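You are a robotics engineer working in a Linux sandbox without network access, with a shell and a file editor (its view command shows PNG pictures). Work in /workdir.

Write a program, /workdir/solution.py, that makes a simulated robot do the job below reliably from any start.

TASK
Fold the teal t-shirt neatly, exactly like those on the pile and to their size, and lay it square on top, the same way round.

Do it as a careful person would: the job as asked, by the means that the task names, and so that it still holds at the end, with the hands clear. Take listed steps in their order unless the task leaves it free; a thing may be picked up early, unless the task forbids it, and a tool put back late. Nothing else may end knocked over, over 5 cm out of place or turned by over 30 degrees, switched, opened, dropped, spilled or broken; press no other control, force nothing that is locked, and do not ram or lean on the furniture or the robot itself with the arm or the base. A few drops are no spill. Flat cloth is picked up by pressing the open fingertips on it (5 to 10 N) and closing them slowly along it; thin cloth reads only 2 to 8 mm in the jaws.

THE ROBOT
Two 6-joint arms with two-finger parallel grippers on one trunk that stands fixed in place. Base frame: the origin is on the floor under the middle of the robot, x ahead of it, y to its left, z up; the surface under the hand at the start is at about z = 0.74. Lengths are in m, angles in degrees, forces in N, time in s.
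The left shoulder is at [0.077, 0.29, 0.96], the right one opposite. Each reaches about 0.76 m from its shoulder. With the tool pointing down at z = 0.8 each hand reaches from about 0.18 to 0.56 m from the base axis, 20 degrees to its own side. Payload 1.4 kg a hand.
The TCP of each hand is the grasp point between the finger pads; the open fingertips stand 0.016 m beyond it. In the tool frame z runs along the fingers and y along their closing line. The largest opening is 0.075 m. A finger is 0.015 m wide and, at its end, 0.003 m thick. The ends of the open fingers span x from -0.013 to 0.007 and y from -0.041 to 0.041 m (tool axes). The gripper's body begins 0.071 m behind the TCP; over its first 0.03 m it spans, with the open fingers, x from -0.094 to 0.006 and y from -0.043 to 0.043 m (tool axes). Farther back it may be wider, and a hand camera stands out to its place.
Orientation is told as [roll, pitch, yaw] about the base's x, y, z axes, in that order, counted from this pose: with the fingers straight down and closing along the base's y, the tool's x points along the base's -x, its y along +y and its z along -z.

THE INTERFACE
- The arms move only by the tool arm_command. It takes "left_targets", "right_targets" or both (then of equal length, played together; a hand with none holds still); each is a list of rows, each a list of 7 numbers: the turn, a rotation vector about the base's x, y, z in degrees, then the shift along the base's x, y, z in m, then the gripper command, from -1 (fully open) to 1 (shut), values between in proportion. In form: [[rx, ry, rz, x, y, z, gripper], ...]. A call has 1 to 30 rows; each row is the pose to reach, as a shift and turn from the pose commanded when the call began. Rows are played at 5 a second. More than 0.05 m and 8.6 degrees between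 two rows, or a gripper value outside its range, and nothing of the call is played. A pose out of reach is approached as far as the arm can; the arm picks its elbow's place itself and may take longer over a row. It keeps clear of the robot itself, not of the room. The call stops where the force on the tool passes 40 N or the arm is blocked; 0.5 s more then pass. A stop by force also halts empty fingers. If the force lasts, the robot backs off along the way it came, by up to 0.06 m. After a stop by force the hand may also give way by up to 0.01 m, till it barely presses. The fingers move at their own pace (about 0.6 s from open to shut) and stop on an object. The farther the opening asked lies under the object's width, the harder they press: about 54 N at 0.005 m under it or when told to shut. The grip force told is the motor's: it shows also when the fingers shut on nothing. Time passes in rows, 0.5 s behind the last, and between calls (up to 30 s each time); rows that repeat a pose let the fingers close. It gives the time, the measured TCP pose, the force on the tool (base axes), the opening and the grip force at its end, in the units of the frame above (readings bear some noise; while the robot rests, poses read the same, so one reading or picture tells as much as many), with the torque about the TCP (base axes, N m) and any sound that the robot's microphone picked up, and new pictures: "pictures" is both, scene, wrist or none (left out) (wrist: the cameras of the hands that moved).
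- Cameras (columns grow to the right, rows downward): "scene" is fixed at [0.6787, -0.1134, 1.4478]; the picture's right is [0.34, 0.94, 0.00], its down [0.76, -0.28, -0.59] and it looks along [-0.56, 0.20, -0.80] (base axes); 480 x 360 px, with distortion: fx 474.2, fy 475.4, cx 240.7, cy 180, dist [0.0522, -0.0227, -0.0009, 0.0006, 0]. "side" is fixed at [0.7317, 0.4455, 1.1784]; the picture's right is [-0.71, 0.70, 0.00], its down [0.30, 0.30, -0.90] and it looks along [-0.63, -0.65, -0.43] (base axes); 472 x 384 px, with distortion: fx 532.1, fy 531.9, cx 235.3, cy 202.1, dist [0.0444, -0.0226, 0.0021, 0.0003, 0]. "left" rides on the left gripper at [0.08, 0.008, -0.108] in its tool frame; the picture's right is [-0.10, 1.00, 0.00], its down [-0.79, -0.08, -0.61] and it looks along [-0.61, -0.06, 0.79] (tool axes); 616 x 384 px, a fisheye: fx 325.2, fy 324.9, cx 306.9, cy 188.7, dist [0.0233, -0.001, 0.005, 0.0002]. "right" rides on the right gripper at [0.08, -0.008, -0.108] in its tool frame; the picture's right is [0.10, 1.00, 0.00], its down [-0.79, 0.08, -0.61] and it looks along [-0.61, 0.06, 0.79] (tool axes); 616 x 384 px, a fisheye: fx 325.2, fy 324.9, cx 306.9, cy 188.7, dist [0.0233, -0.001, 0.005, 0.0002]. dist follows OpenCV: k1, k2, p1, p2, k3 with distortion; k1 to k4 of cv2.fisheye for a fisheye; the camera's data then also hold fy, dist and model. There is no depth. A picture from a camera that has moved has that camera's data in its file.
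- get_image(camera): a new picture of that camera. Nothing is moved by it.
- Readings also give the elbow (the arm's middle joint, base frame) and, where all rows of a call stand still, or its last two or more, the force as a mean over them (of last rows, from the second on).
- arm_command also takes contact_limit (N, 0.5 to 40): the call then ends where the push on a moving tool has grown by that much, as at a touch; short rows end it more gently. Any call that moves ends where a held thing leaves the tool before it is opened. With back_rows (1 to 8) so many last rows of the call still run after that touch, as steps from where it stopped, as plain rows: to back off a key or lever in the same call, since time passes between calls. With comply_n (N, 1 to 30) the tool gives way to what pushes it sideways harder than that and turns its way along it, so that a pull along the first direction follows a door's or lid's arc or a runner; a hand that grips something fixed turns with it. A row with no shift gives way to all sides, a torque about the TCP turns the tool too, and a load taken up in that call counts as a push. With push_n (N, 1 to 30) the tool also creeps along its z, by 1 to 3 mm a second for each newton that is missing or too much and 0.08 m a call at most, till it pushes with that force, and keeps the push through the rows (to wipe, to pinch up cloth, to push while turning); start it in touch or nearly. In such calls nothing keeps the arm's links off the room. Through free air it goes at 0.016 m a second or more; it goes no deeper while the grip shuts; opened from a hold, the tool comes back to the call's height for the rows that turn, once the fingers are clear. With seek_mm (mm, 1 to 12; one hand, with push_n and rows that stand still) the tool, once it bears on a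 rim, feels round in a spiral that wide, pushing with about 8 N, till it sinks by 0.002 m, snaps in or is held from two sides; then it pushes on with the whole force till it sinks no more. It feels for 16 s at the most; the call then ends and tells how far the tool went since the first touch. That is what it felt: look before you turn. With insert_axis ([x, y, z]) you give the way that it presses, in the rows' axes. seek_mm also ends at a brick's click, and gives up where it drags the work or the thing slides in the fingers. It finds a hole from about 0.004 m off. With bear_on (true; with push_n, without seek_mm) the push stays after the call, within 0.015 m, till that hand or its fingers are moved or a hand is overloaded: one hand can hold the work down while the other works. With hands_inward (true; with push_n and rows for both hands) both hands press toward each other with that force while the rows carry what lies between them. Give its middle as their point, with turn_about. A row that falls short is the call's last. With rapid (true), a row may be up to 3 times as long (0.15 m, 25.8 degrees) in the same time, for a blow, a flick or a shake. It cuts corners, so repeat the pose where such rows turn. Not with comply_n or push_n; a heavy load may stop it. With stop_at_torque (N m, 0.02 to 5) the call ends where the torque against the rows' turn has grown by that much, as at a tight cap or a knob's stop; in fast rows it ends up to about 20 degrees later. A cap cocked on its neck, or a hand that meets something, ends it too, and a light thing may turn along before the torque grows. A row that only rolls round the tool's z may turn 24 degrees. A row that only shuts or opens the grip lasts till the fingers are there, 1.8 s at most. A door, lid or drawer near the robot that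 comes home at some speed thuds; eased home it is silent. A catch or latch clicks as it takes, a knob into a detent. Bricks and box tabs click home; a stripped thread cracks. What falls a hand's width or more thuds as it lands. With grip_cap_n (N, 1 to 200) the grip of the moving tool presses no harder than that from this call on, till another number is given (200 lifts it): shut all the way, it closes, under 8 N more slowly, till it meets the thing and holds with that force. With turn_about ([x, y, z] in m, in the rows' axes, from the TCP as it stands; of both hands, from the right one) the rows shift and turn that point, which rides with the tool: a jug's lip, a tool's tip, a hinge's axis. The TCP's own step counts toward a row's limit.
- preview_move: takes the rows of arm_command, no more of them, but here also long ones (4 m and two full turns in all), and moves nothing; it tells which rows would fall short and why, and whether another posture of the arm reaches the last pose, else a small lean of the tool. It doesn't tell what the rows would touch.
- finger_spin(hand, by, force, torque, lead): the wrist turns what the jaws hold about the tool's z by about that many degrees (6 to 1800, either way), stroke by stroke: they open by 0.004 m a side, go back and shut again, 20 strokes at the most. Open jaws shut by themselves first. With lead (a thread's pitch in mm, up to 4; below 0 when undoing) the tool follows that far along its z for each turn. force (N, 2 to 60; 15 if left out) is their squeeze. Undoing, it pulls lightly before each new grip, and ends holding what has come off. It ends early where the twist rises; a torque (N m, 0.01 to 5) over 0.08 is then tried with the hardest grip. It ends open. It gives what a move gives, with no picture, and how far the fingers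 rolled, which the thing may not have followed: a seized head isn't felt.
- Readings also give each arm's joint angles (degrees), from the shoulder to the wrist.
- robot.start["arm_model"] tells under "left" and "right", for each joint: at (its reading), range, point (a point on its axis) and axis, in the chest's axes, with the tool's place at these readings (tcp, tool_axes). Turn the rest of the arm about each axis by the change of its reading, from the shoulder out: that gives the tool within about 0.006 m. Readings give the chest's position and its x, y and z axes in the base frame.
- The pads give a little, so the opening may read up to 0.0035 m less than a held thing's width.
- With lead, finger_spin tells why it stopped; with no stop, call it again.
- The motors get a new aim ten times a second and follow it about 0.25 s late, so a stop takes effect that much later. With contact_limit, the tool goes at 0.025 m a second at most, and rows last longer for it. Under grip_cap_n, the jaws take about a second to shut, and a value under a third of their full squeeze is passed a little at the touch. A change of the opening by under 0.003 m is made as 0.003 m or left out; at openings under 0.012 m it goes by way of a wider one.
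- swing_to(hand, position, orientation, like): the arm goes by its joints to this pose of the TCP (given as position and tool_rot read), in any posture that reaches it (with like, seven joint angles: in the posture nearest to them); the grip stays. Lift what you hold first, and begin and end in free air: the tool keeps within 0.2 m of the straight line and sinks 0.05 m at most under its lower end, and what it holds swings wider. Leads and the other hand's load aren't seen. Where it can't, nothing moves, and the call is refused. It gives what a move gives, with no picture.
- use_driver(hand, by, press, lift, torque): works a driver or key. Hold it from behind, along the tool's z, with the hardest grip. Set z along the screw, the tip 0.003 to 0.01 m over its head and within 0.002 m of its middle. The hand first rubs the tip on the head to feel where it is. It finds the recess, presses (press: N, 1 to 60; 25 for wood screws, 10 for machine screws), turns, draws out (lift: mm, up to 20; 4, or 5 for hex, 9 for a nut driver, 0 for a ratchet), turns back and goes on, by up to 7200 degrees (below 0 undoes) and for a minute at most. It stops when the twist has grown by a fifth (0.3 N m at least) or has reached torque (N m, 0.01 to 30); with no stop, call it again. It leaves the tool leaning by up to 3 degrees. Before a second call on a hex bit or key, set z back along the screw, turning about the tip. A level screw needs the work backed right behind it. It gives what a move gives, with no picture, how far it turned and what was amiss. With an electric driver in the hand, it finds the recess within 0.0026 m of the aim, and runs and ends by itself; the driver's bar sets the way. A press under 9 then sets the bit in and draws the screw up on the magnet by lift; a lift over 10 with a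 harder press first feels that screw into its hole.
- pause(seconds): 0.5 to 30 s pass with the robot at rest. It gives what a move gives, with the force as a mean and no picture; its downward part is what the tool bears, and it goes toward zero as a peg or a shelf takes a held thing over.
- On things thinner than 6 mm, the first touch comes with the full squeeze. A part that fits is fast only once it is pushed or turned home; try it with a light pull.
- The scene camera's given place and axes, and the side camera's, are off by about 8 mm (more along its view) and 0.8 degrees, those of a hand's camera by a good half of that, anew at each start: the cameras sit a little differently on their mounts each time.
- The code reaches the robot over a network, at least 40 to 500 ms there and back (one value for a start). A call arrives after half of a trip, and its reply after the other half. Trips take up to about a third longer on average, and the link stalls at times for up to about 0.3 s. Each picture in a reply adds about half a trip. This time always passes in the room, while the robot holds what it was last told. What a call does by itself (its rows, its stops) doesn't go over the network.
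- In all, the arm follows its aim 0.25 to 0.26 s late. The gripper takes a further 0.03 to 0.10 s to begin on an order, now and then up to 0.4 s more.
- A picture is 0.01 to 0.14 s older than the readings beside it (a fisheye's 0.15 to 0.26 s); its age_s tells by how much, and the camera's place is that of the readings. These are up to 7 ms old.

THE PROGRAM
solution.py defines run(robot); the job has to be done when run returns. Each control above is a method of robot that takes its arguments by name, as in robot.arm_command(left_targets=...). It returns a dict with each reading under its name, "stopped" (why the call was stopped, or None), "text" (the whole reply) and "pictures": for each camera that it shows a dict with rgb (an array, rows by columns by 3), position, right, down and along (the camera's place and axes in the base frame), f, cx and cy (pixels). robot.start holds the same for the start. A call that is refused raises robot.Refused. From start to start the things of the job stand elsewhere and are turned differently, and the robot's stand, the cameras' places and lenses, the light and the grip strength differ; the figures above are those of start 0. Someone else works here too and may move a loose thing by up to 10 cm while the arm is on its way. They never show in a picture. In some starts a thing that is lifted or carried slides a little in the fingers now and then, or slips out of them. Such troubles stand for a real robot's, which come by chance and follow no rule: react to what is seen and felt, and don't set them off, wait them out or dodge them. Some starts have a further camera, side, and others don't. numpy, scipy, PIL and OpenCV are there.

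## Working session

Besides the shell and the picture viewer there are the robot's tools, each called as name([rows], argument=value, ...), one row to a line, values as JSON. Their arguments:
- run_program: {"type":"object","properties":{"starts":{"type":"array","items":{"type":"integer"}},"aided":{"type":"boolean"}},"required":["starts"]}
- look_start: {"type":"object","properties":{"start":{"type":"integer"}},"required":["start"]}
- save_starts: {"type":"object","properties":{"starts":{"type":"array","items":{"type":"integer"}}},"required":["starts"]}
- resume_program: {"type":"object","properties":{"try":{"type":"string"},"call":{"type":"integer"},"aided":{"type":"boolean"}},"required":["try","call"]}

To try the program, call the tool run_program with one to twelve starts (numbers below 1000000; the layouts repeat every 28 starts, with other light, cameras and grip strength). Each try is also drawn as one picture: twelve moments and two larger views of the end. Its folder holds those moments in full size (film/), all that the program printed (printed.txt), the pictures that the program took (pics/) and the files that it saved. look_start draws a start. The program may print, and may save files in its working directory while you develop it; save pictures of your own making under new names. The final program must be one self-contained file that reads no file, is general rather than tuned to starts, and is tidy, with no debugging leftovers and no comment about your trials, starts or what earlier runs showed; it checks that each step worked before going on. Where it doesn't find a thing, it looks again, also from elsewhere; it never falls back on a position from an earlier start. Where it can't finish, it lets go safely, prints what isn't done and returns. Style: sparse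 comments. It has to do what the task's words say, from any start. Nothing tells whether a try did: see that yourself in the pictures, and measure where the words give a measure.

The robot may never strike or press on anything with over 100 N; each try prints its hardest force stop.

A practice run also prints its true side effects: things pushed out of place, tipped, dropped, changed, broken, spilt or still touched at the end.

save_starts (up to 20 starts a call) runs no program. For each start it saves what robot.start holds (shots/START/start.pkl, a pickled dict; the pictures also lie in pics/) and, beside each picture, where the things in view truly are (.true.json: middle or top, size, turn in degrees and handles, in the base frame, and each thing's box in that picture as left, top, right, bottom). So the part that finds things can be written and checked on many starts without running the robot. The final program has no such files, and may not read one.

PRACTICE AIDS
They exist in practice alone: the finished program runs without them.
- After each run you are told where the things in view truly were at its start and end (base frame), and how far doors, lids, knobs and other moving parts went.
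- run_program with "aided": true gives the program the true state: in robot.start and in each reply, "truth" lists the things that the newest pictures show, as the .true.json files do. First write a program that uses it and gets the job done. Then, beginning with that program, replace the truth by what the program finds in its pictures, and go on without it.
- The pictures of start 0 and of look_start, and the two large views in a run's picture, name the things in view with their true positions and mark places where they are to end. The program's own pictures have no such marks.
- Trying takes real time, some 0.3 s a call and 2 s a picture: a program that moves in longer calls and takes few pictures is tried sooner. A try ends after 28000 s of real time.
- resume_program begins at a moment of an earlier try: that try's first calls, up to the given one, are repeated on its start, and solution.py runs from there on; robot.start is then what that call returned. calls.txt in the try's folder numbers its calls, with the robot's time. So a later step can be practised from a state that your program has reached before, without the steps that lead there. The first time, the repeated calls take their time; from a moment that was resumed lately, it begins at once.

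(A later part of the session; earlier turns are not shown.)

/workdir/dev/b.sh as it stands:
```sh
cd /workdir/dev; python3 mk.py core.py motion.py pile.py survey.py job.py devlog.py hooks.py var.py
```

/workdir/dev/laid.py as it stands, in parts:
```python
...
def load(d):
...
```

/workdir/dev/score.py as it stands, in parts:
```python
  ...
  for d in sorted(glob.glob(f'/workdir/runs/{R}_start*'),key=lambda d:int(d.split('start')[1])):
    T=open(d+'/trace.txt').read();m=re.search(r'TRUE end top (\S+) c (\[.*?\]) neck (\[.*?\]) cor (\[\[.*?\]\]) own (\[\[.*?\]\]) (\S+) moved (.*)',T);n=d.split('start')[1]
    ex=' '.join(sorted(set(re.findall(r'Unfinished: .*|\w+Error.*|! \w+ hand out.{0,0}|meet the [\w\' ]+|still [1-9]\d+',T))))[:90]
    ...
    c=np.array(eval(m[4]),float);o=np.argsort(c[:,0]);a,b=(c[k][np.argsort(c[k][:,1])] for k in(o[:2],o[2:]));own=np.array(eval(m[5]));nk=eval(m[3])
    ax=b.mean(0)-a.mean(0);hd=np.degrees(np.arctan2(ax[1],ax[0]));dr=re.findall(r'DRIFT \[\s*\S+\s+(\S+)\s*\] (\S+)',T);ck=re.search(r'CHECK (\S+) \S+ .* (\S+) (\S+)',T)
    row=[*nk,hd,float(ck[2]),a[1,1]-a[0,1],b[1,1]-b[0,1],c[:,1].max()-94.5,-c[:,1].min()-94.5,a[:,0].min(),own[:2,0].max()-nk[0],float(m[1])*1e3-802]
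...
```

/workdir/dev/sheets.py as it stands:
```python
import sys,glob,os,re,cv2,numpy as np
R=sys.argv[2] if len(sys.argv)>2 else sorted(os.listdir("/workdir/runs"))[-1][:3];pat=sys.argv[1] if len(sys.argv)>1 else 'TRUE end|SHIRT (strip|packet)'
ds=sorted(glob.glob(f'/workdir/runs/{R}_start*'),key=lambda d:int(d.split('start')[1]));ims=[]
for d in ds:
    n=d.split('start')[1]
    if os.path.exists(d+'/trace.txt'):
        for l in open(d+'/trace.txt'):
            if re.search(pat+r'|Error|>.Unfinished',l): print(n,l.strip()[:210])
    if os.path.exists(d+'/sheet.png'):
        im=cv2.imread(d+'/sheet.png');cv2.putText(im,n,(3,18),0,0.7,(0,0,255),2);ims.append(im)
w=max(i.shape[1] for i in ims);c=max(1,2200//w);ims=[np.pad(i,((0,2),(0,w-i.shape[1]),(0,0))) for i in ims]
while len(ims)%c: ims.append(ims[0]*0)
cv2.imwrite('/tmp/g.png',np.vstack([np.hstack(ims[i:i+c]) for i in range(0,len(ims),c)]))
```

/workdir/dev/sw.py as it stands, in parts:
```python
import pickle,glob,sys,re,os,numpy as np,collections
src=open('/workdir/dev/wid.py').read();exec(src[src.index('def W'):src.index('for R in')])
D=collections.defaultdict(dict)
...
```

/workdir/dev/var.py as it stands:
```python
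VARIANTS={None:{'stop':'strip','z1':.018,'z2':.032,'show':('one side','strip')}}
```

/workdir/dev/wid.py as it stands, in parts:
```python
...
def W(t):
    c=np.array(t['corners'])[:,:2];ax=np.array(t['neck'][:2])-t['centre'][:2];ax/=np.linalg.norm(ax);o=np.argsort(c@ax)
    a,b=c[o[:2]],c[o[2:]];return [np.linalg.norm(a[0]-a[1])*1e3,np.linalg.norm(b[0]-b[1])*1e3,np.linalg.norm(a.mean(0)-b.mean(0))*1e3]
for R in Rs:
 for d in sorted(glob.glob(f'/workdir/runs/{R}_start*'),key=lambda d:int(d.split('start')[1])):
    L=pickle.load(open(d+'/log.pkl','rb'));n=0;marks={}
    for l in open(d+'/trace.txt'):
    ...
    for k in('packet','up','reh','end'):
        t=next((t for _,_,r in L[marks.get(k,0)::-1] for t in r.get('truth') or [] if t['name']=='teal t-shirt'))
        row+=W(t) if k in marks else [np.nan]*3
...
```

View /tmp/g.png

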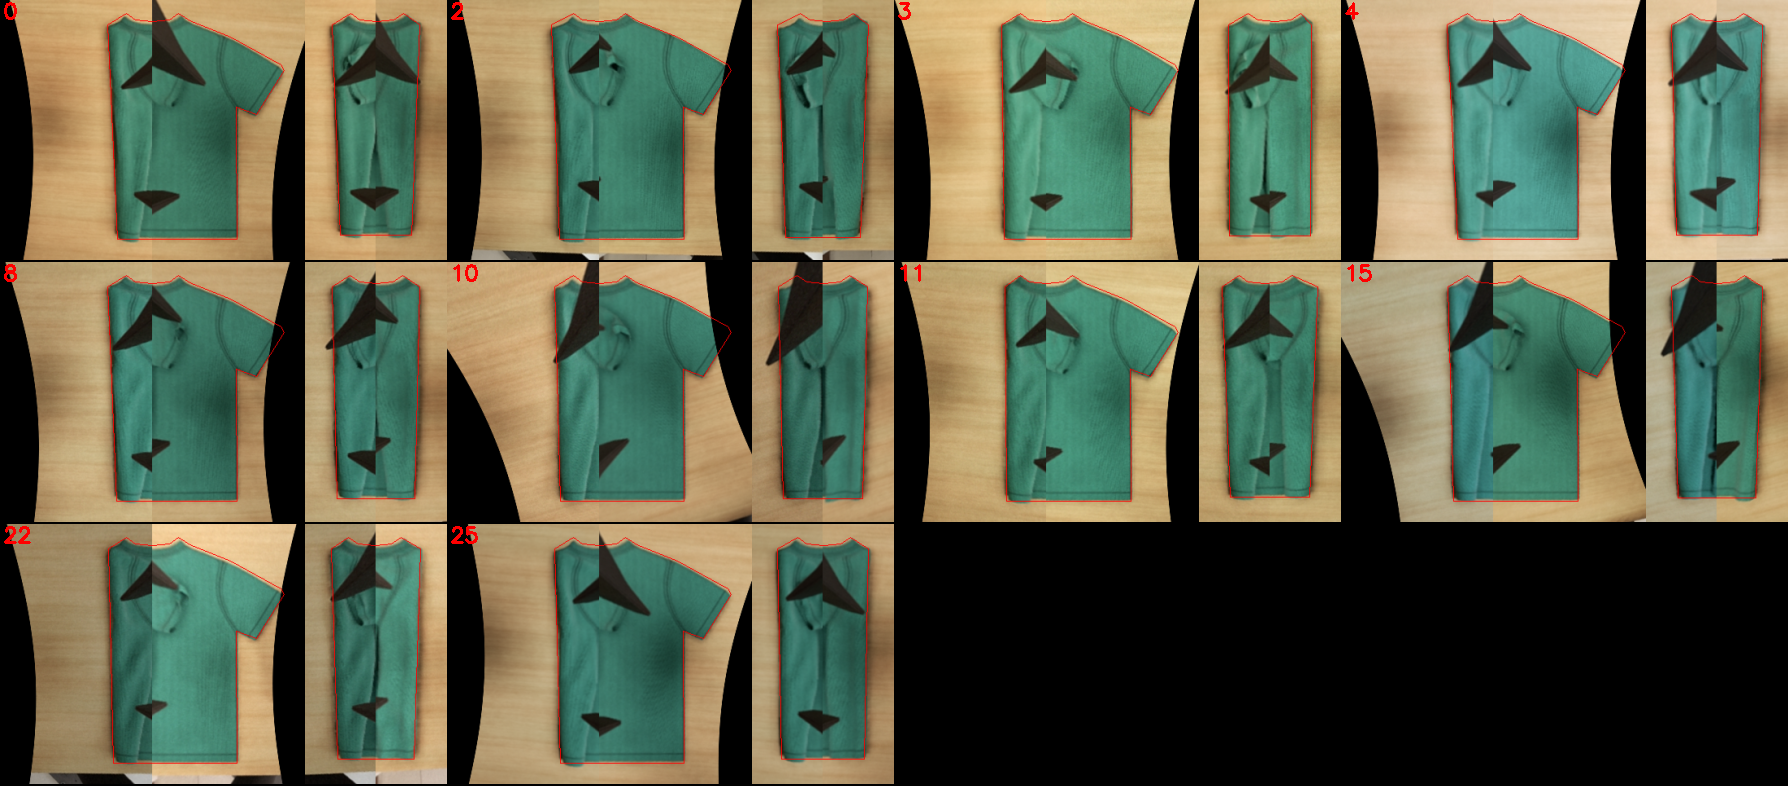

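```bash
cd /workdir/dev; python3 stg.py 043:2 040:2 037:2 043:15 2>&1 | tail -3; grep -A9 "SHIRT packet" ../runs/043_start2/trace.txt | grep "TRUE\|SHIRT\|pick\|shove" | cut -c1-200; grep "TRUE\|side" ../runs/043_start2/trace.txt | cut -c1-200;  awk '/> pick right/{n++} n>=2' ../runs/043_start2/trace.txt | head -9 | cut -c1-150
```

```text
> SHIRT packet [606. 149.] 4.4 [229.  90.  89.  -8.]
> shove [360. -20. 740.] -174.0 [27, 17, 12, 3, 0, 0, 0]
> SHIRT packet [364. -13.] -163.0 [225.  90.  92. -11.]
> pick left 10 33
> pick right 10 33
> SHIRT packet [404. -17.] 38.0 [223.  83.  99.   1.]
> pick right 15 0
> stages [('flat', 0), ('one side', 194), ('strip', 421), ('packet', 901)]
> stages [('flat', 0), ('one side', 200), ('strip', 498), ('packet', 876)]
> stages [('flat', 0), ('one side', 200), ('strip', 548), ('packet', 875)]
> side left 0.045 -0.85
> stages [('flat', 265), ('one side', 0), ('strip', 179), ('packet', 522)]
> SHIRT one side [502. 144.] 1.8 [93. 96.]
> side right 0.03 -0.47
> stages [('one side', 355), ('strip', 0), ('packet', 264)]
> TRUE strip 0.77 [[9, -80], [3, 70], [342, 6], [336, 26], [426, -9]]
> TRUE packet 0.79 [[383, -64], [404, 61], [342, 13], [338, 34], [429, -2]]
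> TRUE packet 0.788 [[394, -69], [417, 44], [349, 2], [345, 28], [435, -10]]
> TRUE up 0.778 [[415, 68], [400, -61], [369, 15], [355, -27], [427, 7]]
> TRUE end top 0.845 c [26, -3] neck [116, -32] cor [[92, -115], [148, 67], [36, 110], [-92, -88]] own [[151, 62], [115, -25], [66, -14], [74, 123]] 0.3 moved [-0. -0.]
> pick right 15 0
#86 arm_command t=249.5 wall 3  | r n21 [0.445, -0.125, 0.923] F[3, 0, 1] w74.8 g0
#87 arm_command t=254.5 wall 4  | r n21 [0.337, -0.06, 0.839] F[2, 2, 0] w74.8 g0
#88 arm_command t=255.6 wall 2  | r n2 [0.337, -0.06, 0.839] F[2, 1, 0] w74.8 g0
> still 0.0
#89 arm_command t=259.6 wall 25  | r n15 [0.362, -0.038, 0.763] F[-3, -3, 7] w4.3 g50
> tilts 90 [60, 60, 55, 45, 40, 35]
#90 arm_command t=263.6 wall 42  | r n16 [0.374, -0.031, 1.039] F[0, 0, -2] w4.0 g50
#91 arm_command t=267.6 wall 28  | r n16 [0.521, 0.089, 0.997] F[-4, -2, -1] w4.0 g50
```

View /tmp/a.png

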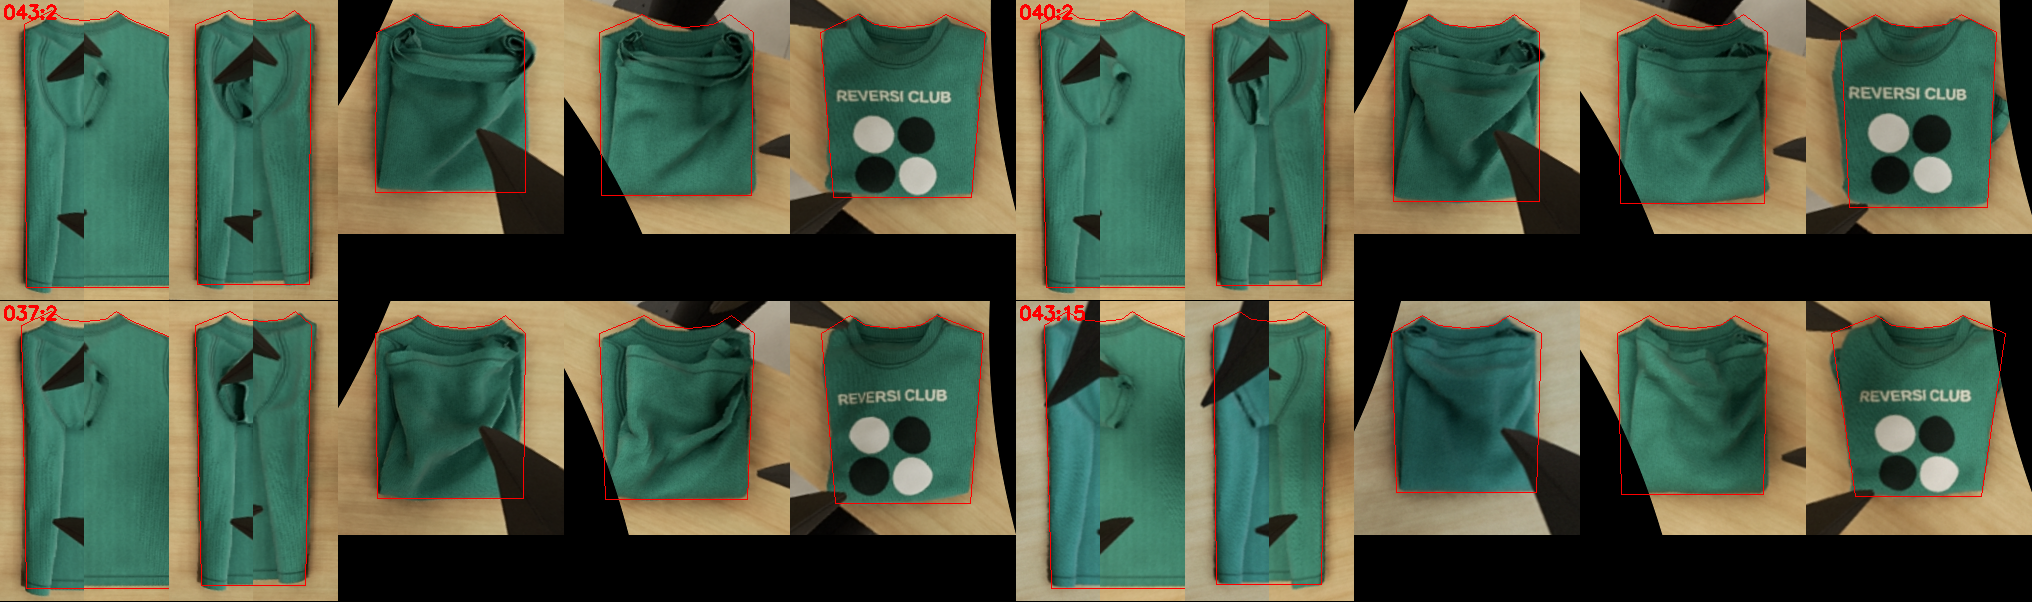

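```bash
cd /workdir/dev; cat > gw.py <<'E'
import pickle,glob,sys,re,os,numpy as np
src=open('/workdir/dev/wid.py').read();exec(src[src.index('def W'):src.index('for R in')]);A=[]
for R in sys.argv[1:]:
 for d in glob.glob(f'/workdir/runs/{R}_start*'):
    L=pickle.load(open(d+'/log.pkl','rb'));n=0;marks={};T=open(d+'/trace.txt').read()
    for l in T.split('\n'):
        m=re.match(r'#(\d+)',l)
        if m: n=int(m[1])
        m=re.match(r'> (TRUE (packet|up|end)|tilts)',l)
        if m and m[2]: marks[m[2]]=n
        elif m: marks.setdefault('grip',n)
    if len(marks)<4: continue
    w=[W(next((t for _,_,r in L[marks[k]::-1] for t in r.get('truth') or [] if t['name']=='teal t-shirt'))) for k in('packet','up','end')]
    s=np.array(re.findall(r'SHIRT packet \[.*?\] \S+ \[(.*?)\]',T)[-1].split(),float);ck=re.search(r'CHECK (\S+) \S+ .* (\S+) (\S+)',T);th=float(re.search(r'TRUE end top (\S+)',T)[1])*1e3-802
    A.append([L[marks['grip']][2]['right_gripper_width']*1e4,int(R),int(d.split('start')[1]),s[0],w[0][0],w[0][1],w[1][1],w[2][1],w[2][1]-w[1][1],th,float(ck[2])])
A=np.array(sorted(A));print('grip run st crease down_f down_s up_s end_s gain th pr')
for r in A:
    if r[0]<60 or len(A)<26: print(*('%4.0f'%x for x in r))
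for a,b in((0,50),(50,60),(60,70),(70,75),(75,200)):
    k=(A[:,0]>=a)&(A[:,0]<b)
    if k.any(): print(a,b,k.sum(),A[k,3:].mean(0).round(),A[k,3:].std(0).round())
E
python3 gw.py 037 038 039 040 041 042 043
```

```text
grip run st crease down_f down_s up_s end_s gain th pr
  43   41   18  216  174  172  178  188   10   37   -2
  43   43    2  223  177  181  195  191   -4   43  -20
  46   40   16  195  174  173  179  187    8   42   -2
  46   42   18  212  178  173  187  194    7   40   -6
  49   42    1  217  181  172  189  211   21   40    0
  52   42   10  226  177  169  183  188    6   36   -4
0 50 5 [213. 177. 174. 186. 194.   8.  40.  -6.] [9. 3. 3. 6. 9. 8. 2. 7.]
50 60 1 [226. 177. 169. 183. 188.   6.  36.  -4.] [0. 0. 0. 0. 0. 0. 0. 0.]
60 70 10 [219. 168. 176. 182. 192.   9.  39.  -1.] [ 5.  5.  4.  4. 12. 10.  5.  3.]
70 75 10 [221. 170. 173. 180. 188.   8.  42.  -1.] [ 6.  7.  8. 15. 19. 13.  4.  3.]
75 200 30 [224. 165. 170. 177. 182.   5.  42.  -1.] [ 6.  8.  7. 13. 15. 13.  4.  3.]
```

```bash
cd /workdir/dev; echo "VARIANTS={None:{'nv':1,'z1':.018,'z2':.032,'vf':.0055,'du':.009,'long':.004,'bias':.012,'show':('packet','up','end')}}" > var.py; ./b.sh
```

```text
46 keys
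```

run_program(starts=[1,2,3,4,8,11,15,16,18,21,22,25], aided=true)

```text
start 1: the program ran to its end; ended at 272 s after 101 calls; force stops 0; side effects: none; picture: runs/045_start1/film.png
truly, at the start (base frame, m): teal t-shirt middle [0.503, 0.077, 0.742], its own corners (two of the hem, then the upper outer ends) [[0.309, -0.132, 0.742], [0.243, 0.195, 0.742], [0.566, 0.347, 0.743], [0.665, -0.148, 0.743]], the middle of its top edge [0.702, 0.117, 0.742], 100% lying open; folded teal t-shirt middle [0.385, -0.306, 0.792], turned -118.0 degrees; folded teal t-shirt middle [0.391, -0.308, 0.771], turned -117.0 degrees; folded teal t-shirt middle [0.388, -0.301, 0.75], turned -119.0 degrees
truly, at the end (base frame, m): teal t-shirt middle [0.382, -0.3, 0.816], its own corners (two of the hem, then the upper outer ends) [[0.472, -0.333, 0.813], [0.464, -0.367, 0.815], [0.442, -0.306, 0.815], [0.399, -0.364, 0.813]], the middle of its top edge [0.473, -0.351, 0.811], 26% lying open; folded teal t-shirt middle [0.383, -0.305, 0.792], turned -117.0 degrees; folded teal t-shirt middle [0.391, -0.308, 0.771], turned -117.0 degrees; folded teal t-shirt middle [0.388, -0.301, 0.75], turned -119.0 degrees

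start 2: the program ran to its end; ended at 306 s after 102 calls; force stops 0; side effects: none; picture: runs/045_start2/film.png
truly, at the start (base frame, m): teal t-shirt middle [0.555, 0.153, 0.742], its own corners (two of the hem, then the upper outer ends) [[0.351, -0.046, 0.742], [0.301, 0.283, 0.742], [0.631, 0.419, 0.743], [0.706, -0.08, 0.743]], the middle of its top edge [0.756, 0.183, 0.742], 100% lying open; folded teal t-shirt middle [0.562, -0.273, 0.792], turned -106.0 degrees; folded teal t-shirt middle [0.571, -0.281, 0.771], turned -105.0 degrees; folded teal t-shirt middle [0.566, -0.273, 0.75], turned -107.0 degrees
truly, at the end (base frame, m): teal t-shirt middle [0.547, -0.27, 0.817], its own corners (two of the hem, then the upper outer ends) [[0.647, -0.296, 0.815], [0.633, -0.304, 0.812], [0.605, -0.254, 0.823], [0.575, -0.343, 0.816]], the middle of its top edge [0.652, -0.289, 0.816], 25% lying open; folded teal t-shirt middle [0.562, -0.273, 0.792], turned -106.0 degrees; folded teal t-shirt middle [0.571, -0.281, 0.771], turned -105.0 degrees; folded teal t-shirt middle [0.566, -0.273, 0.75], turned -107.0 degrees

start 3: the program ran to its end; ended at 299 s after 110 calls; force stops 0; side effects: none; picture: runs/045_start3/film.png
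truly, at the start (base frame, m): teal t-shirt middle [0.432, 0.071, 0.742], its own corners (two of the hem, then the upper outer ends) [[0.187, -0.075, 0.742], [0.215, 0.257, 0.742], [0.568, 0.313, 0.743], [0.525, -0.19, 0.743]], the middle of its top edge [0.634, 0.054, 0.742], 100% lying open; folded teal t-shirt middle [0.345, -0.4, 0.792], turned -115.0 degrees; folded teal t-shirt middle [0.351, -0.403, 0.771], turned -114.0 degrees; folded teal t-shirt middle [0.348, -0.394, 0.75], turned -117.0 degrees
truly, at the end (base frame, m): teal t-shirt middle [0.333, -0.387, 0.82], its own corners (two of the hem, then the upper outer ends) [[0.429, -0.393, 0.819], [0.41, -0.453, 0.811], [0.373, -0.392, 0.836], [0.357, -0.462, 0.817]], the middle of its top edge [0.421, -0.433, 0.804], 25% lying open; folded teal t-shirt middle [0.345, -0.4, 0.792], turned -115.0 degrees; folded teal t-shirt middle [0.351, -0.403, 0.771], turned -114.0 degrees; folded teal t-shirt middle [0.348, -0.394, 0.75], turned -117.0 degrees

start 4: the program ran to its end; ended at 271 s after 100 calls; force stops 0; side effects: none; picture: runs/045_start4/film.png
truly, at the start (base frame, m): teal t-shirt middle [0.507, 0.106, 0.742], its own corners (two of the hem, then the upper outer ends) [[0.258, -0.033, 0.742], [0.296, 0.298, 0.742], [0.65, 0.344, 0.743], [0.592, -0.158, 0.743]], the middle of its top edge [0.709, 0.083, 0.742], 100% lying open; folded teal t-shirt middle [0.398, -0.348, 0.792], turned -78.0 degrees; folded teal t-shirt middle [0.41, -0.343, 0.771], turned -77.0 degrees; folded teal t-shirt middle [0.403, -0.338, 0.75], turned -79.0 degrees
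truly, at the end (base frame, m): teal t-shirt middle [0.38, -0.345, 0.818], its own corners (two of the hem, then the upper outer ends) [[0.473, -0.307, 0.809], [0.475, -0.349, 0.81], [0.417, -0.298, 0.822], [0.444, -0.385, 0.82]], the middle of its top edge [0.486, -0.317, 0.806], 25% lying open; folded teal t-shirt middle [0.398, -0.348, 0.792], turned -78.0 degrees; folded teal t-shirt middle [0.41, -0.343, 0.771], turned -77.0 degrees; folded teal t-shirt middle [0.403, -0.338, 0.75], turned -79.0 degrees

start 8: the program ran to its end; ended at 280 s after 101 calls; force stops 0; side effects: none; picture: runs/045_start8/film.png
truly, at the start (base frame, m): teal t-shirt middle [0.537, 0.097, 0.742], its own corners (two of the hem, then the upper outer ends) [[0.326, -0.095, 0.742], [0.288, 0.236, 0.742], [0.623, 0.36, 0.743], [0.68, -0.141, 0.743]], the middle of its top edge [0.739, 0.12, 0.742], 100% lying open; folded teal t-shirt middle [0.505, -0.303, 0.792], turned -98.0 degrees; folded teal t-shirt middle [0.515, -0.312, 0.771], turned -97.0 degrees; folded teal t-shirt middle [0.509, -0.308, 0.75], turned -100.0 degrees
truly, at the end (base frame, m): teal t-shirt middle [0.494, -0.301, 0.821], its own corners (two of the hem, then the upper outer ends) [[0.602, -0.32, 0.812], [0.575, -0.344, 0.812], [0.536, -0.302, 0.828], [0.524, -0.354, 0.82]], the middle of its top edge [0.604, -0.308, 0.83], 24% lying open; folded teal t-shirt middle [0.505, -0.303, 0.792], turned -98.0 degrees; folded teal t-shirt middle [0.515, -0.312, 0.771], turned -97.0 degrees; folded teal t-shirt middle [0.509, -0.308, 0.75], turned -100.0 degrees

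start 11: the program ran to its end; ended at 272 s after 101 calls; force stops 0; side effects: none; picture: runs/045_start11/film.png
truly, at the start (base frame, m): teal t-shirt middle [0.457, 0.138, 0.742], its own corners (two of the hem, then the upper outer ends) [[0.275, -0.081, 0.742], [0.191, 0.241, 0.742], [0.504, 0.412, 0.743], [0.632, -0.077, 0.743]], the middle of its top edge [0.653, 0.19, 0.742], 100% lying open; folded teal t-shirt middle [0.4, -0.312, 0.792], turned -107.0 degrees; folded teal t-shirt middle [0.408, -0.32, 0.771], turned -106.0 degrees; folded teal t-shirt middle [0.404, -0.312, 0.75], turned -108.0 degrees
truly, at the end (base frame, m): teal t-shirt middle [0.39, -0.307, 0.818], its own corners (two of the hem, then the upper outer ends) [[0.506, -0.311, 0.814], [0.479, -0.36, 0.811], [0.45, -0.285, 0.823], [0.409, -0.37, 0.813]], the middle of its top edge [0.494, -0.336, 0.824], 25% lying open; folded teal t-shirt middle [0.4, -0.312, 0.792], turned -107.0 degrees; folded teal t-shirt middle [0.408, -0.32, 0.771], turned -106.0 degrees; folded teal t-shirt middle [0.404, -0.312, 0.75], turned -108.0 degrees

start 15: the program ran to its end; ended at 270 s after 94 calls; force stops 0; side effects: none; picture: runs/045_start15/film.png
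truly, at the start (base frame, m): teal t-shirt middle [0.476, 0.078, 0.742], its own corners (two of the hem, then the upper outer ends) [[0.213, -0.033, 0.742], [0.288, 0.292, 0.742], [0.645, 0.298, 0.743], [0.531, -0.194, 0.743]], the middle of its top edge [0.674, 0.032, 0.742], 100% lying open; folded teal t-shirt middle [0.399, -0.346, 0.792], turned -87.0 degrees; folded teal t-shirt middle [0.412, -0.344, 0.771], turned -86.0 degrees; folded teal t-shirt middle [0.406, -0.341, 0.75], turned -88.0 degrees
truly, at the end (base frame, m): teal t-shirt middle [0.395, -0.339, 0.82], its own corners (two of the hem, then the upper outer ends) [[0.493, -0.319, 0.812], [0.498, -0.351, 0.809], [0.435, -0.302, 0.827], [0.461, -0.368, 0.815]], the middle of its top edge [0.499, -0.324, 0.81], 26% lying open; folded teal t-shirt middle [0.399, -0.346, 0.792], turned -87.0 degrees; folded teal t-shirt middle [0.412, -0.344, 0.771], turned -86.0 degrees; folded teal t-shirt middle [0.406, -0.341, 0.75], turned -88.0 degrees

start 16: the program ran to its end; ended at 283 s after 100 calls; force stops 0; side effects: none; picture: runs/045_start16/film.png
truly, at the start (base frame, m): teal t-shirt middle [0.574, 0.123, 0.742], its own corners (two of the hem, then the upper outer ends) [[0.373, -0.08, 0.742], [0.318, 0.249, 0.742], [0.646, 0.391, 0.743], [0.729, -0.107, 0.743]], the middle of its top edge [0.774, 0.156, 0.742], 100% lying open; folded teal t-shirt middle [0.559, -0.318, 0.792], turned -67.0 degrees
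truly, at the end (base frame, m): teal t-shirt middle [0.548, -0.315, 0.817], its own corners (two of the hem, then the upper outer ends) [[0.624, -0.242, 0.819], [0.633, -0.278, 0.817], [0.573, -0.284, 0.825], [0.615, -0.32, 0.814]], the middle of its top edge [0.65, -0.281, 0.811], 26% lying open; folded teal t-shirt middle [0.559, -0.318, 0.792], turned -67.0 degrees; folded teal t-shirt middle [0.569, -0.32, 0.771], turned -66.0 degrees; folded teal t-shirt middle [0.562, -0.315, 0.75], turned -68.0 degrees

start 18: the program ran to its end; ended at 287 s after 94 calls; force stops 0; side effects: none; picture: runs/045_start18/film.png
truly, at the start (base frame, m): teal t-shirt middle [0.487, 0.001, 0.742], its own corners (two of the hem, then the upper outer ends) [[0.307, -0.22, 0.742], [0.22, 0.101, 0.742], [0.532, 0.275, 0.743], [0.664, -0.212, 0.743]], the middle of its top edge [0.683, 0.055, 0.742], 100% lying open; folded teal t-shirt middle [0.435, -0.43, 0.792], turned -65.0 degrees; folded teal t-shirt middle [0.445, -0.432, 0.771], turned -64.0 degrees; folded teal t-shirt middle [0.437, -0.429, 0.75], turned -67.0 degrees
truly, at the end (base frame, m): teal t-shirt middle [0.428, -0.431, 0.821], its own corners (two of the hem, then the upper outer ends) [[0.494, -0.349, 0.804], [0.512, -0.406, 0.807], [0.46, -0.391, 0.831], [0.493, -0.439, 0.818]], the middle of its top edge [0.536, -0.403, 0.804], 27% lying open; folded teal t-shirt middle [0.435, -0.43, 0.792], turned -65.0 degrees; folded teal t-shirt middle [0.445, -0.432, 0.771], turned -64.0 degrees; folded teal t-shirt middle [0.437, -0.429, 0.75], turned -67.0 degrees

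start 21: the program ran to its end; ended at 285 s after 100 calls; force stops 0; side effects: none; picture: runs/045_start21/film.png
truly, at the start (base frame, m): teal t-shirt middle [0.516, 0.046, 0.742], its own corners (two of the hem, then the upper outer ends) [[0.282, -0.117, 0.742], [0.287, 0.215, 0.742], [0.635, 0.296, 0.743], [0.627, -0.208, 0.743]], the middle of its top edge [0.719, 0.043, 0.742], 100% lying open; folded teal t-shirt middle [0.482, -0.425, 0.792], turned -104.0 degrees; folded teal t-shirt middle [0.491, -0.435, 0.771], turned -103.0 degrees; folded teal t-shirt middle [0.486, -0.427, 0.75], turned -105.0 degrees
truly, at the end (base frame, m): teal t-shirt middle [0.469, -0.422, 0.817], its own corners (two of the hem, then the upper outer ends) [[0.562, -0.415, 0.813], [0.572, -0.45, 0.807], [0.527, -0.408, 0.815], [0.508, -0.487, 0.824]], the middle of its top edge [0.572, -0.45, 0.816], 26% lying open; folded teal t-shirt middle [0.482, -0.425, 0.792], turned -104.0 degrees; folded teal t-shirt middle [0.491, -0.435, 0.771], turned -103.0 degrees; folded teal t-shirt middle [0.486, -0.427, 0.75], turned -105.0 degrees

start 22: the program ran to its end; ended at 271 s after 101 calls; force stops 0; side effects: none; picture: runs/045_start22/film.png
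truly, at the start (base frame, m): teal t-shirt middle [0.519, 0.052, 0.742], its own corners (two of the hem, then the upper outer ends) [[0.304, -0.134, 0.742], [0.274, 0.197, 0.742], [0.609, 0.313, 0.743], [0.656, -0.189, 0.743]], the middle of its top edge [0.721, 0.071, 0.742], 100% lying open; folded teal t-shirt middle [0.488, -0.308, 0.792], turned -85.0 degrees; folded teal t-shirt middle [0.5, -0.304, 0.771], turned -84.0 degrees; folded teal t-shirt middle [0.494, -0.301, 0.75], turned -87.0 degrees
truly, at the end (base frame, m): teal t-shirt middle [0.478, -0.303, 0.816], its own corners (two of the hem, then the upper outer ends) [[0.572, -0.267, 0.809], [0.59, -0.294, 0.818], [0.511, -0.267, 0.818], [0.528, -0.348, 0.813]], the middle of its top edge [0.583, -0.305, 0.82], 25% lying open; folded teal t-shirt middle [0.488, -0.308, 0.792], turned -85.0 degrees; folded teal t-shirt middle [0.5, -0.304, 0.771], turned -84.0 degrees; folded teal t-shirt middle [0.494, -0.301, 0.75], turned -87.0 degrees

start 25: the program ran to its end; ended at 299 s after 101 calls; force stops 0; side effects: none; picture: runs/045_start25/film.png
truly, at the start (base frame, m): teal t-shirt middle [0.423, -0.094, 0.742], its own corners (two of the hem, then the upper outer ends) [[0.223, -0.298, 0.742], [0.167, 0.031, 0.742], [0.493, 0.174, 0.743], [0.579, -0.323, 0.743]], the middle of its top edge [0.623, -0.06, 0.742], 100% lying open; folded teal t-shirt middle [0.469, -0.533, 0.792], turned -109.0 degrees; folded teal t-shirt middle [0.477, -0.54, 0.771], turned -107.0 degrees; folded teal t-shirt middle [0.472, -0.531, 0.75], turned -110.0 degrees
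truly, at the end (base frame, m): teal t-shirt middle [0.473, -0.524, 0.819], its own corners (two of the hem, then the upper outer ends) [[0.56, -0.534, 0.813], [0.573, -0.591, 0.811], [0.52, -0.502, 0.827], [0.513, -0.58, 0.818]], the middle of its top edge [0.576, -0.556, 0.822], 25% lying open; folded teal t-shirt middle [0.468, -0.533, 0.792], turned -109.0 degrees; folded teal t-shirt middle [0.477, -0.54, 0.771], turned -107.0 degrees; folded teal t-shirt middle [0.472, -0.531, 0.75], turned -110.0 degrees
```

```bash
cd /workdir/dev && python3 score.py; python3 wid.py; python3 gw.py 045; python3 sheets.py xxx
```

```text
   1 neck 101   0 hd  -2 pr   0 wid 155 192 over   2   2 fold -103 hem  -1 th 37 dr -3. -1.7 off 0.003 [-2. -0.] 
   2 neck  91   9 hd   0 pr   0 wid 146 190 over   0   2 fold -114 hem  -3 th 39 dr 2. -2.1 off 0.01  
   3 neck  83   2 hd   3 pr   0 wid 162 145 over -12 -14 fold -115 hem  -2 th 49 dr -10. 1.6 off 0.004  
   4 neck  93  12 hd   2 pr   2 wid 152 182 over  10 -18 fold -115 hem -11 th 38 dr -3. 0.4 off 0.008  
   8 neck  99   9 hd   1 pr   2 wid 145 174 over  -2 -12 fold -111 hem  -1 th 48 dr -0. -0.9 off 0.009  
  11 neck  97   5 hd   1 pr   0 wid 160 158 over -14 -12 fold -107 hem   4 th 46 dr 7. -7.4 off 0.006  
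  15 neck 101  17 hd   6 pr   4 wid 141 193 over  20 -16 fold -109 hem  -2 th 42 dr -4. 3.6 off 0.015  
  16 neck  98  -1 hd   0 pr  -2 wid 161 186 over   2  -4 fold -103 hem  -8 th 42 dr -0. -1.6 off 0.011  
  18 neck 103 -18 hd  -3 pr  -6 wid 158 198 over  -2  10 fold -111 hem -15 th 46 dr -9. 0.2 off 0.028  
  21 neck  93  -2 hd   3 pr   0 wid 152 192 over   4  -2 fold -122 hem   0 th 37 dr -1. 1.5 off 0.008  
  22 neck  95  -5 hd   0 pr  -2 wid 151 188 over   0  -2 fold -110 hem   8 th 35 dr 4. -4.8 off 0.009  
  25 neck 110  13 hd   4 pr   2 wid 152 183 over  12 -18 fold -106 hem   8 th 47 dr -7. 1.6 off 0.014 [-1. -0.] 
mean neck  97.0  3.4 hd  1.3 pr  0.0 wid 152 181 over   1  -7 fold -110 hem  -1 th 42
sd   neck   6.5  9.2 hd  2.4 pr  2.4 wid   6  15 over   9   8 fold    5 hem   6 th  4
   1 167 181 201 | 155 188 195 | 143 192 196 | 154 192 195
   2 153 169 203 | 147 168 195 | 135 176 191 | 147 189 193
   3 164 163 207 | 161 170 206 | 153 162 203 | 162 145 207
   4 164 170 203 | 147 179 199 | 140 177 200 | 152 183 198
   8 162 173 198 | 151 136 193 | 143 166 198 | 146 174 194
  11 166 170 205 | 154 176 198 | 149 157 196 | 160 159 201
  15 165 180 200 | 161 184 198 | 144 187 202 | 141 194 196
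  16 175 185 195 | 163 199 190 | 154 195 199 | 161 187 188
  18 175 173 200 | 150 185 204 | 151 193 198 | 159 198 195
  21 166 169 202 | 159 176 197 | 147 174 200 | 153 193 194
  22 166 173 192 | 156 174 196 | 144 181 195 | 151 188 192
  25 165 180 203 | 157 186 199 | 144 177 200 | 153 184 194
mean 166 174 201 | 155 177 198 | 146 178 198 | 153 182 196
 std   5   6   4 |   5  15   4 |   5  12   3 |   6  15   5
grip run st crease down_f down_s up_s end_s gain th pr
  57   45   15  217  165  180  184  194   10   42    4
  61   45   25  222  165  180  186  184   -2   47    2
  65   45   18  218  175  173  185  198   13   46   -6
  68   45   22  225  166  173  174  188   14   35   -2
  70   45    1  221  167  181  188  192    5   37    0
  71   45   21  222  166  169  176  193   17   37    0
  76   45   16  226  175  185  199  187  -12   42   -2
  77   45   11  222  166  170  176  159  -17   46    0
  80   45    3  215  164  163  170  145  -25   49    0
  82   45    2  223  153  169  168  189   21   39    0
  82   45    8  232  162  173  136  174   38   48    2
  85   45    4  224  164  170  179  183    4   38    2
50 60 1 [217. 165. 180. 184. 194.  10.  42.   4.] [0. 0. 0. 0. 0. 0. 0. 0.]
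60 70 3 [222. 169. 175. 182. 190.   8.  43.  -2.] [3. 4. 3. 5. 6. 7. 5. 3.]
70 75 2 [222. 166. 175. 182. 193.  11.  37.   0.] [0. 1. 6. 6. 0. 6. 0. 0.]
75 200 6 [224. 164. 172. 171. 173.   2.  44.   0.] [ 5.  6.  7. 19. 16. 22.  4.  1.]
```

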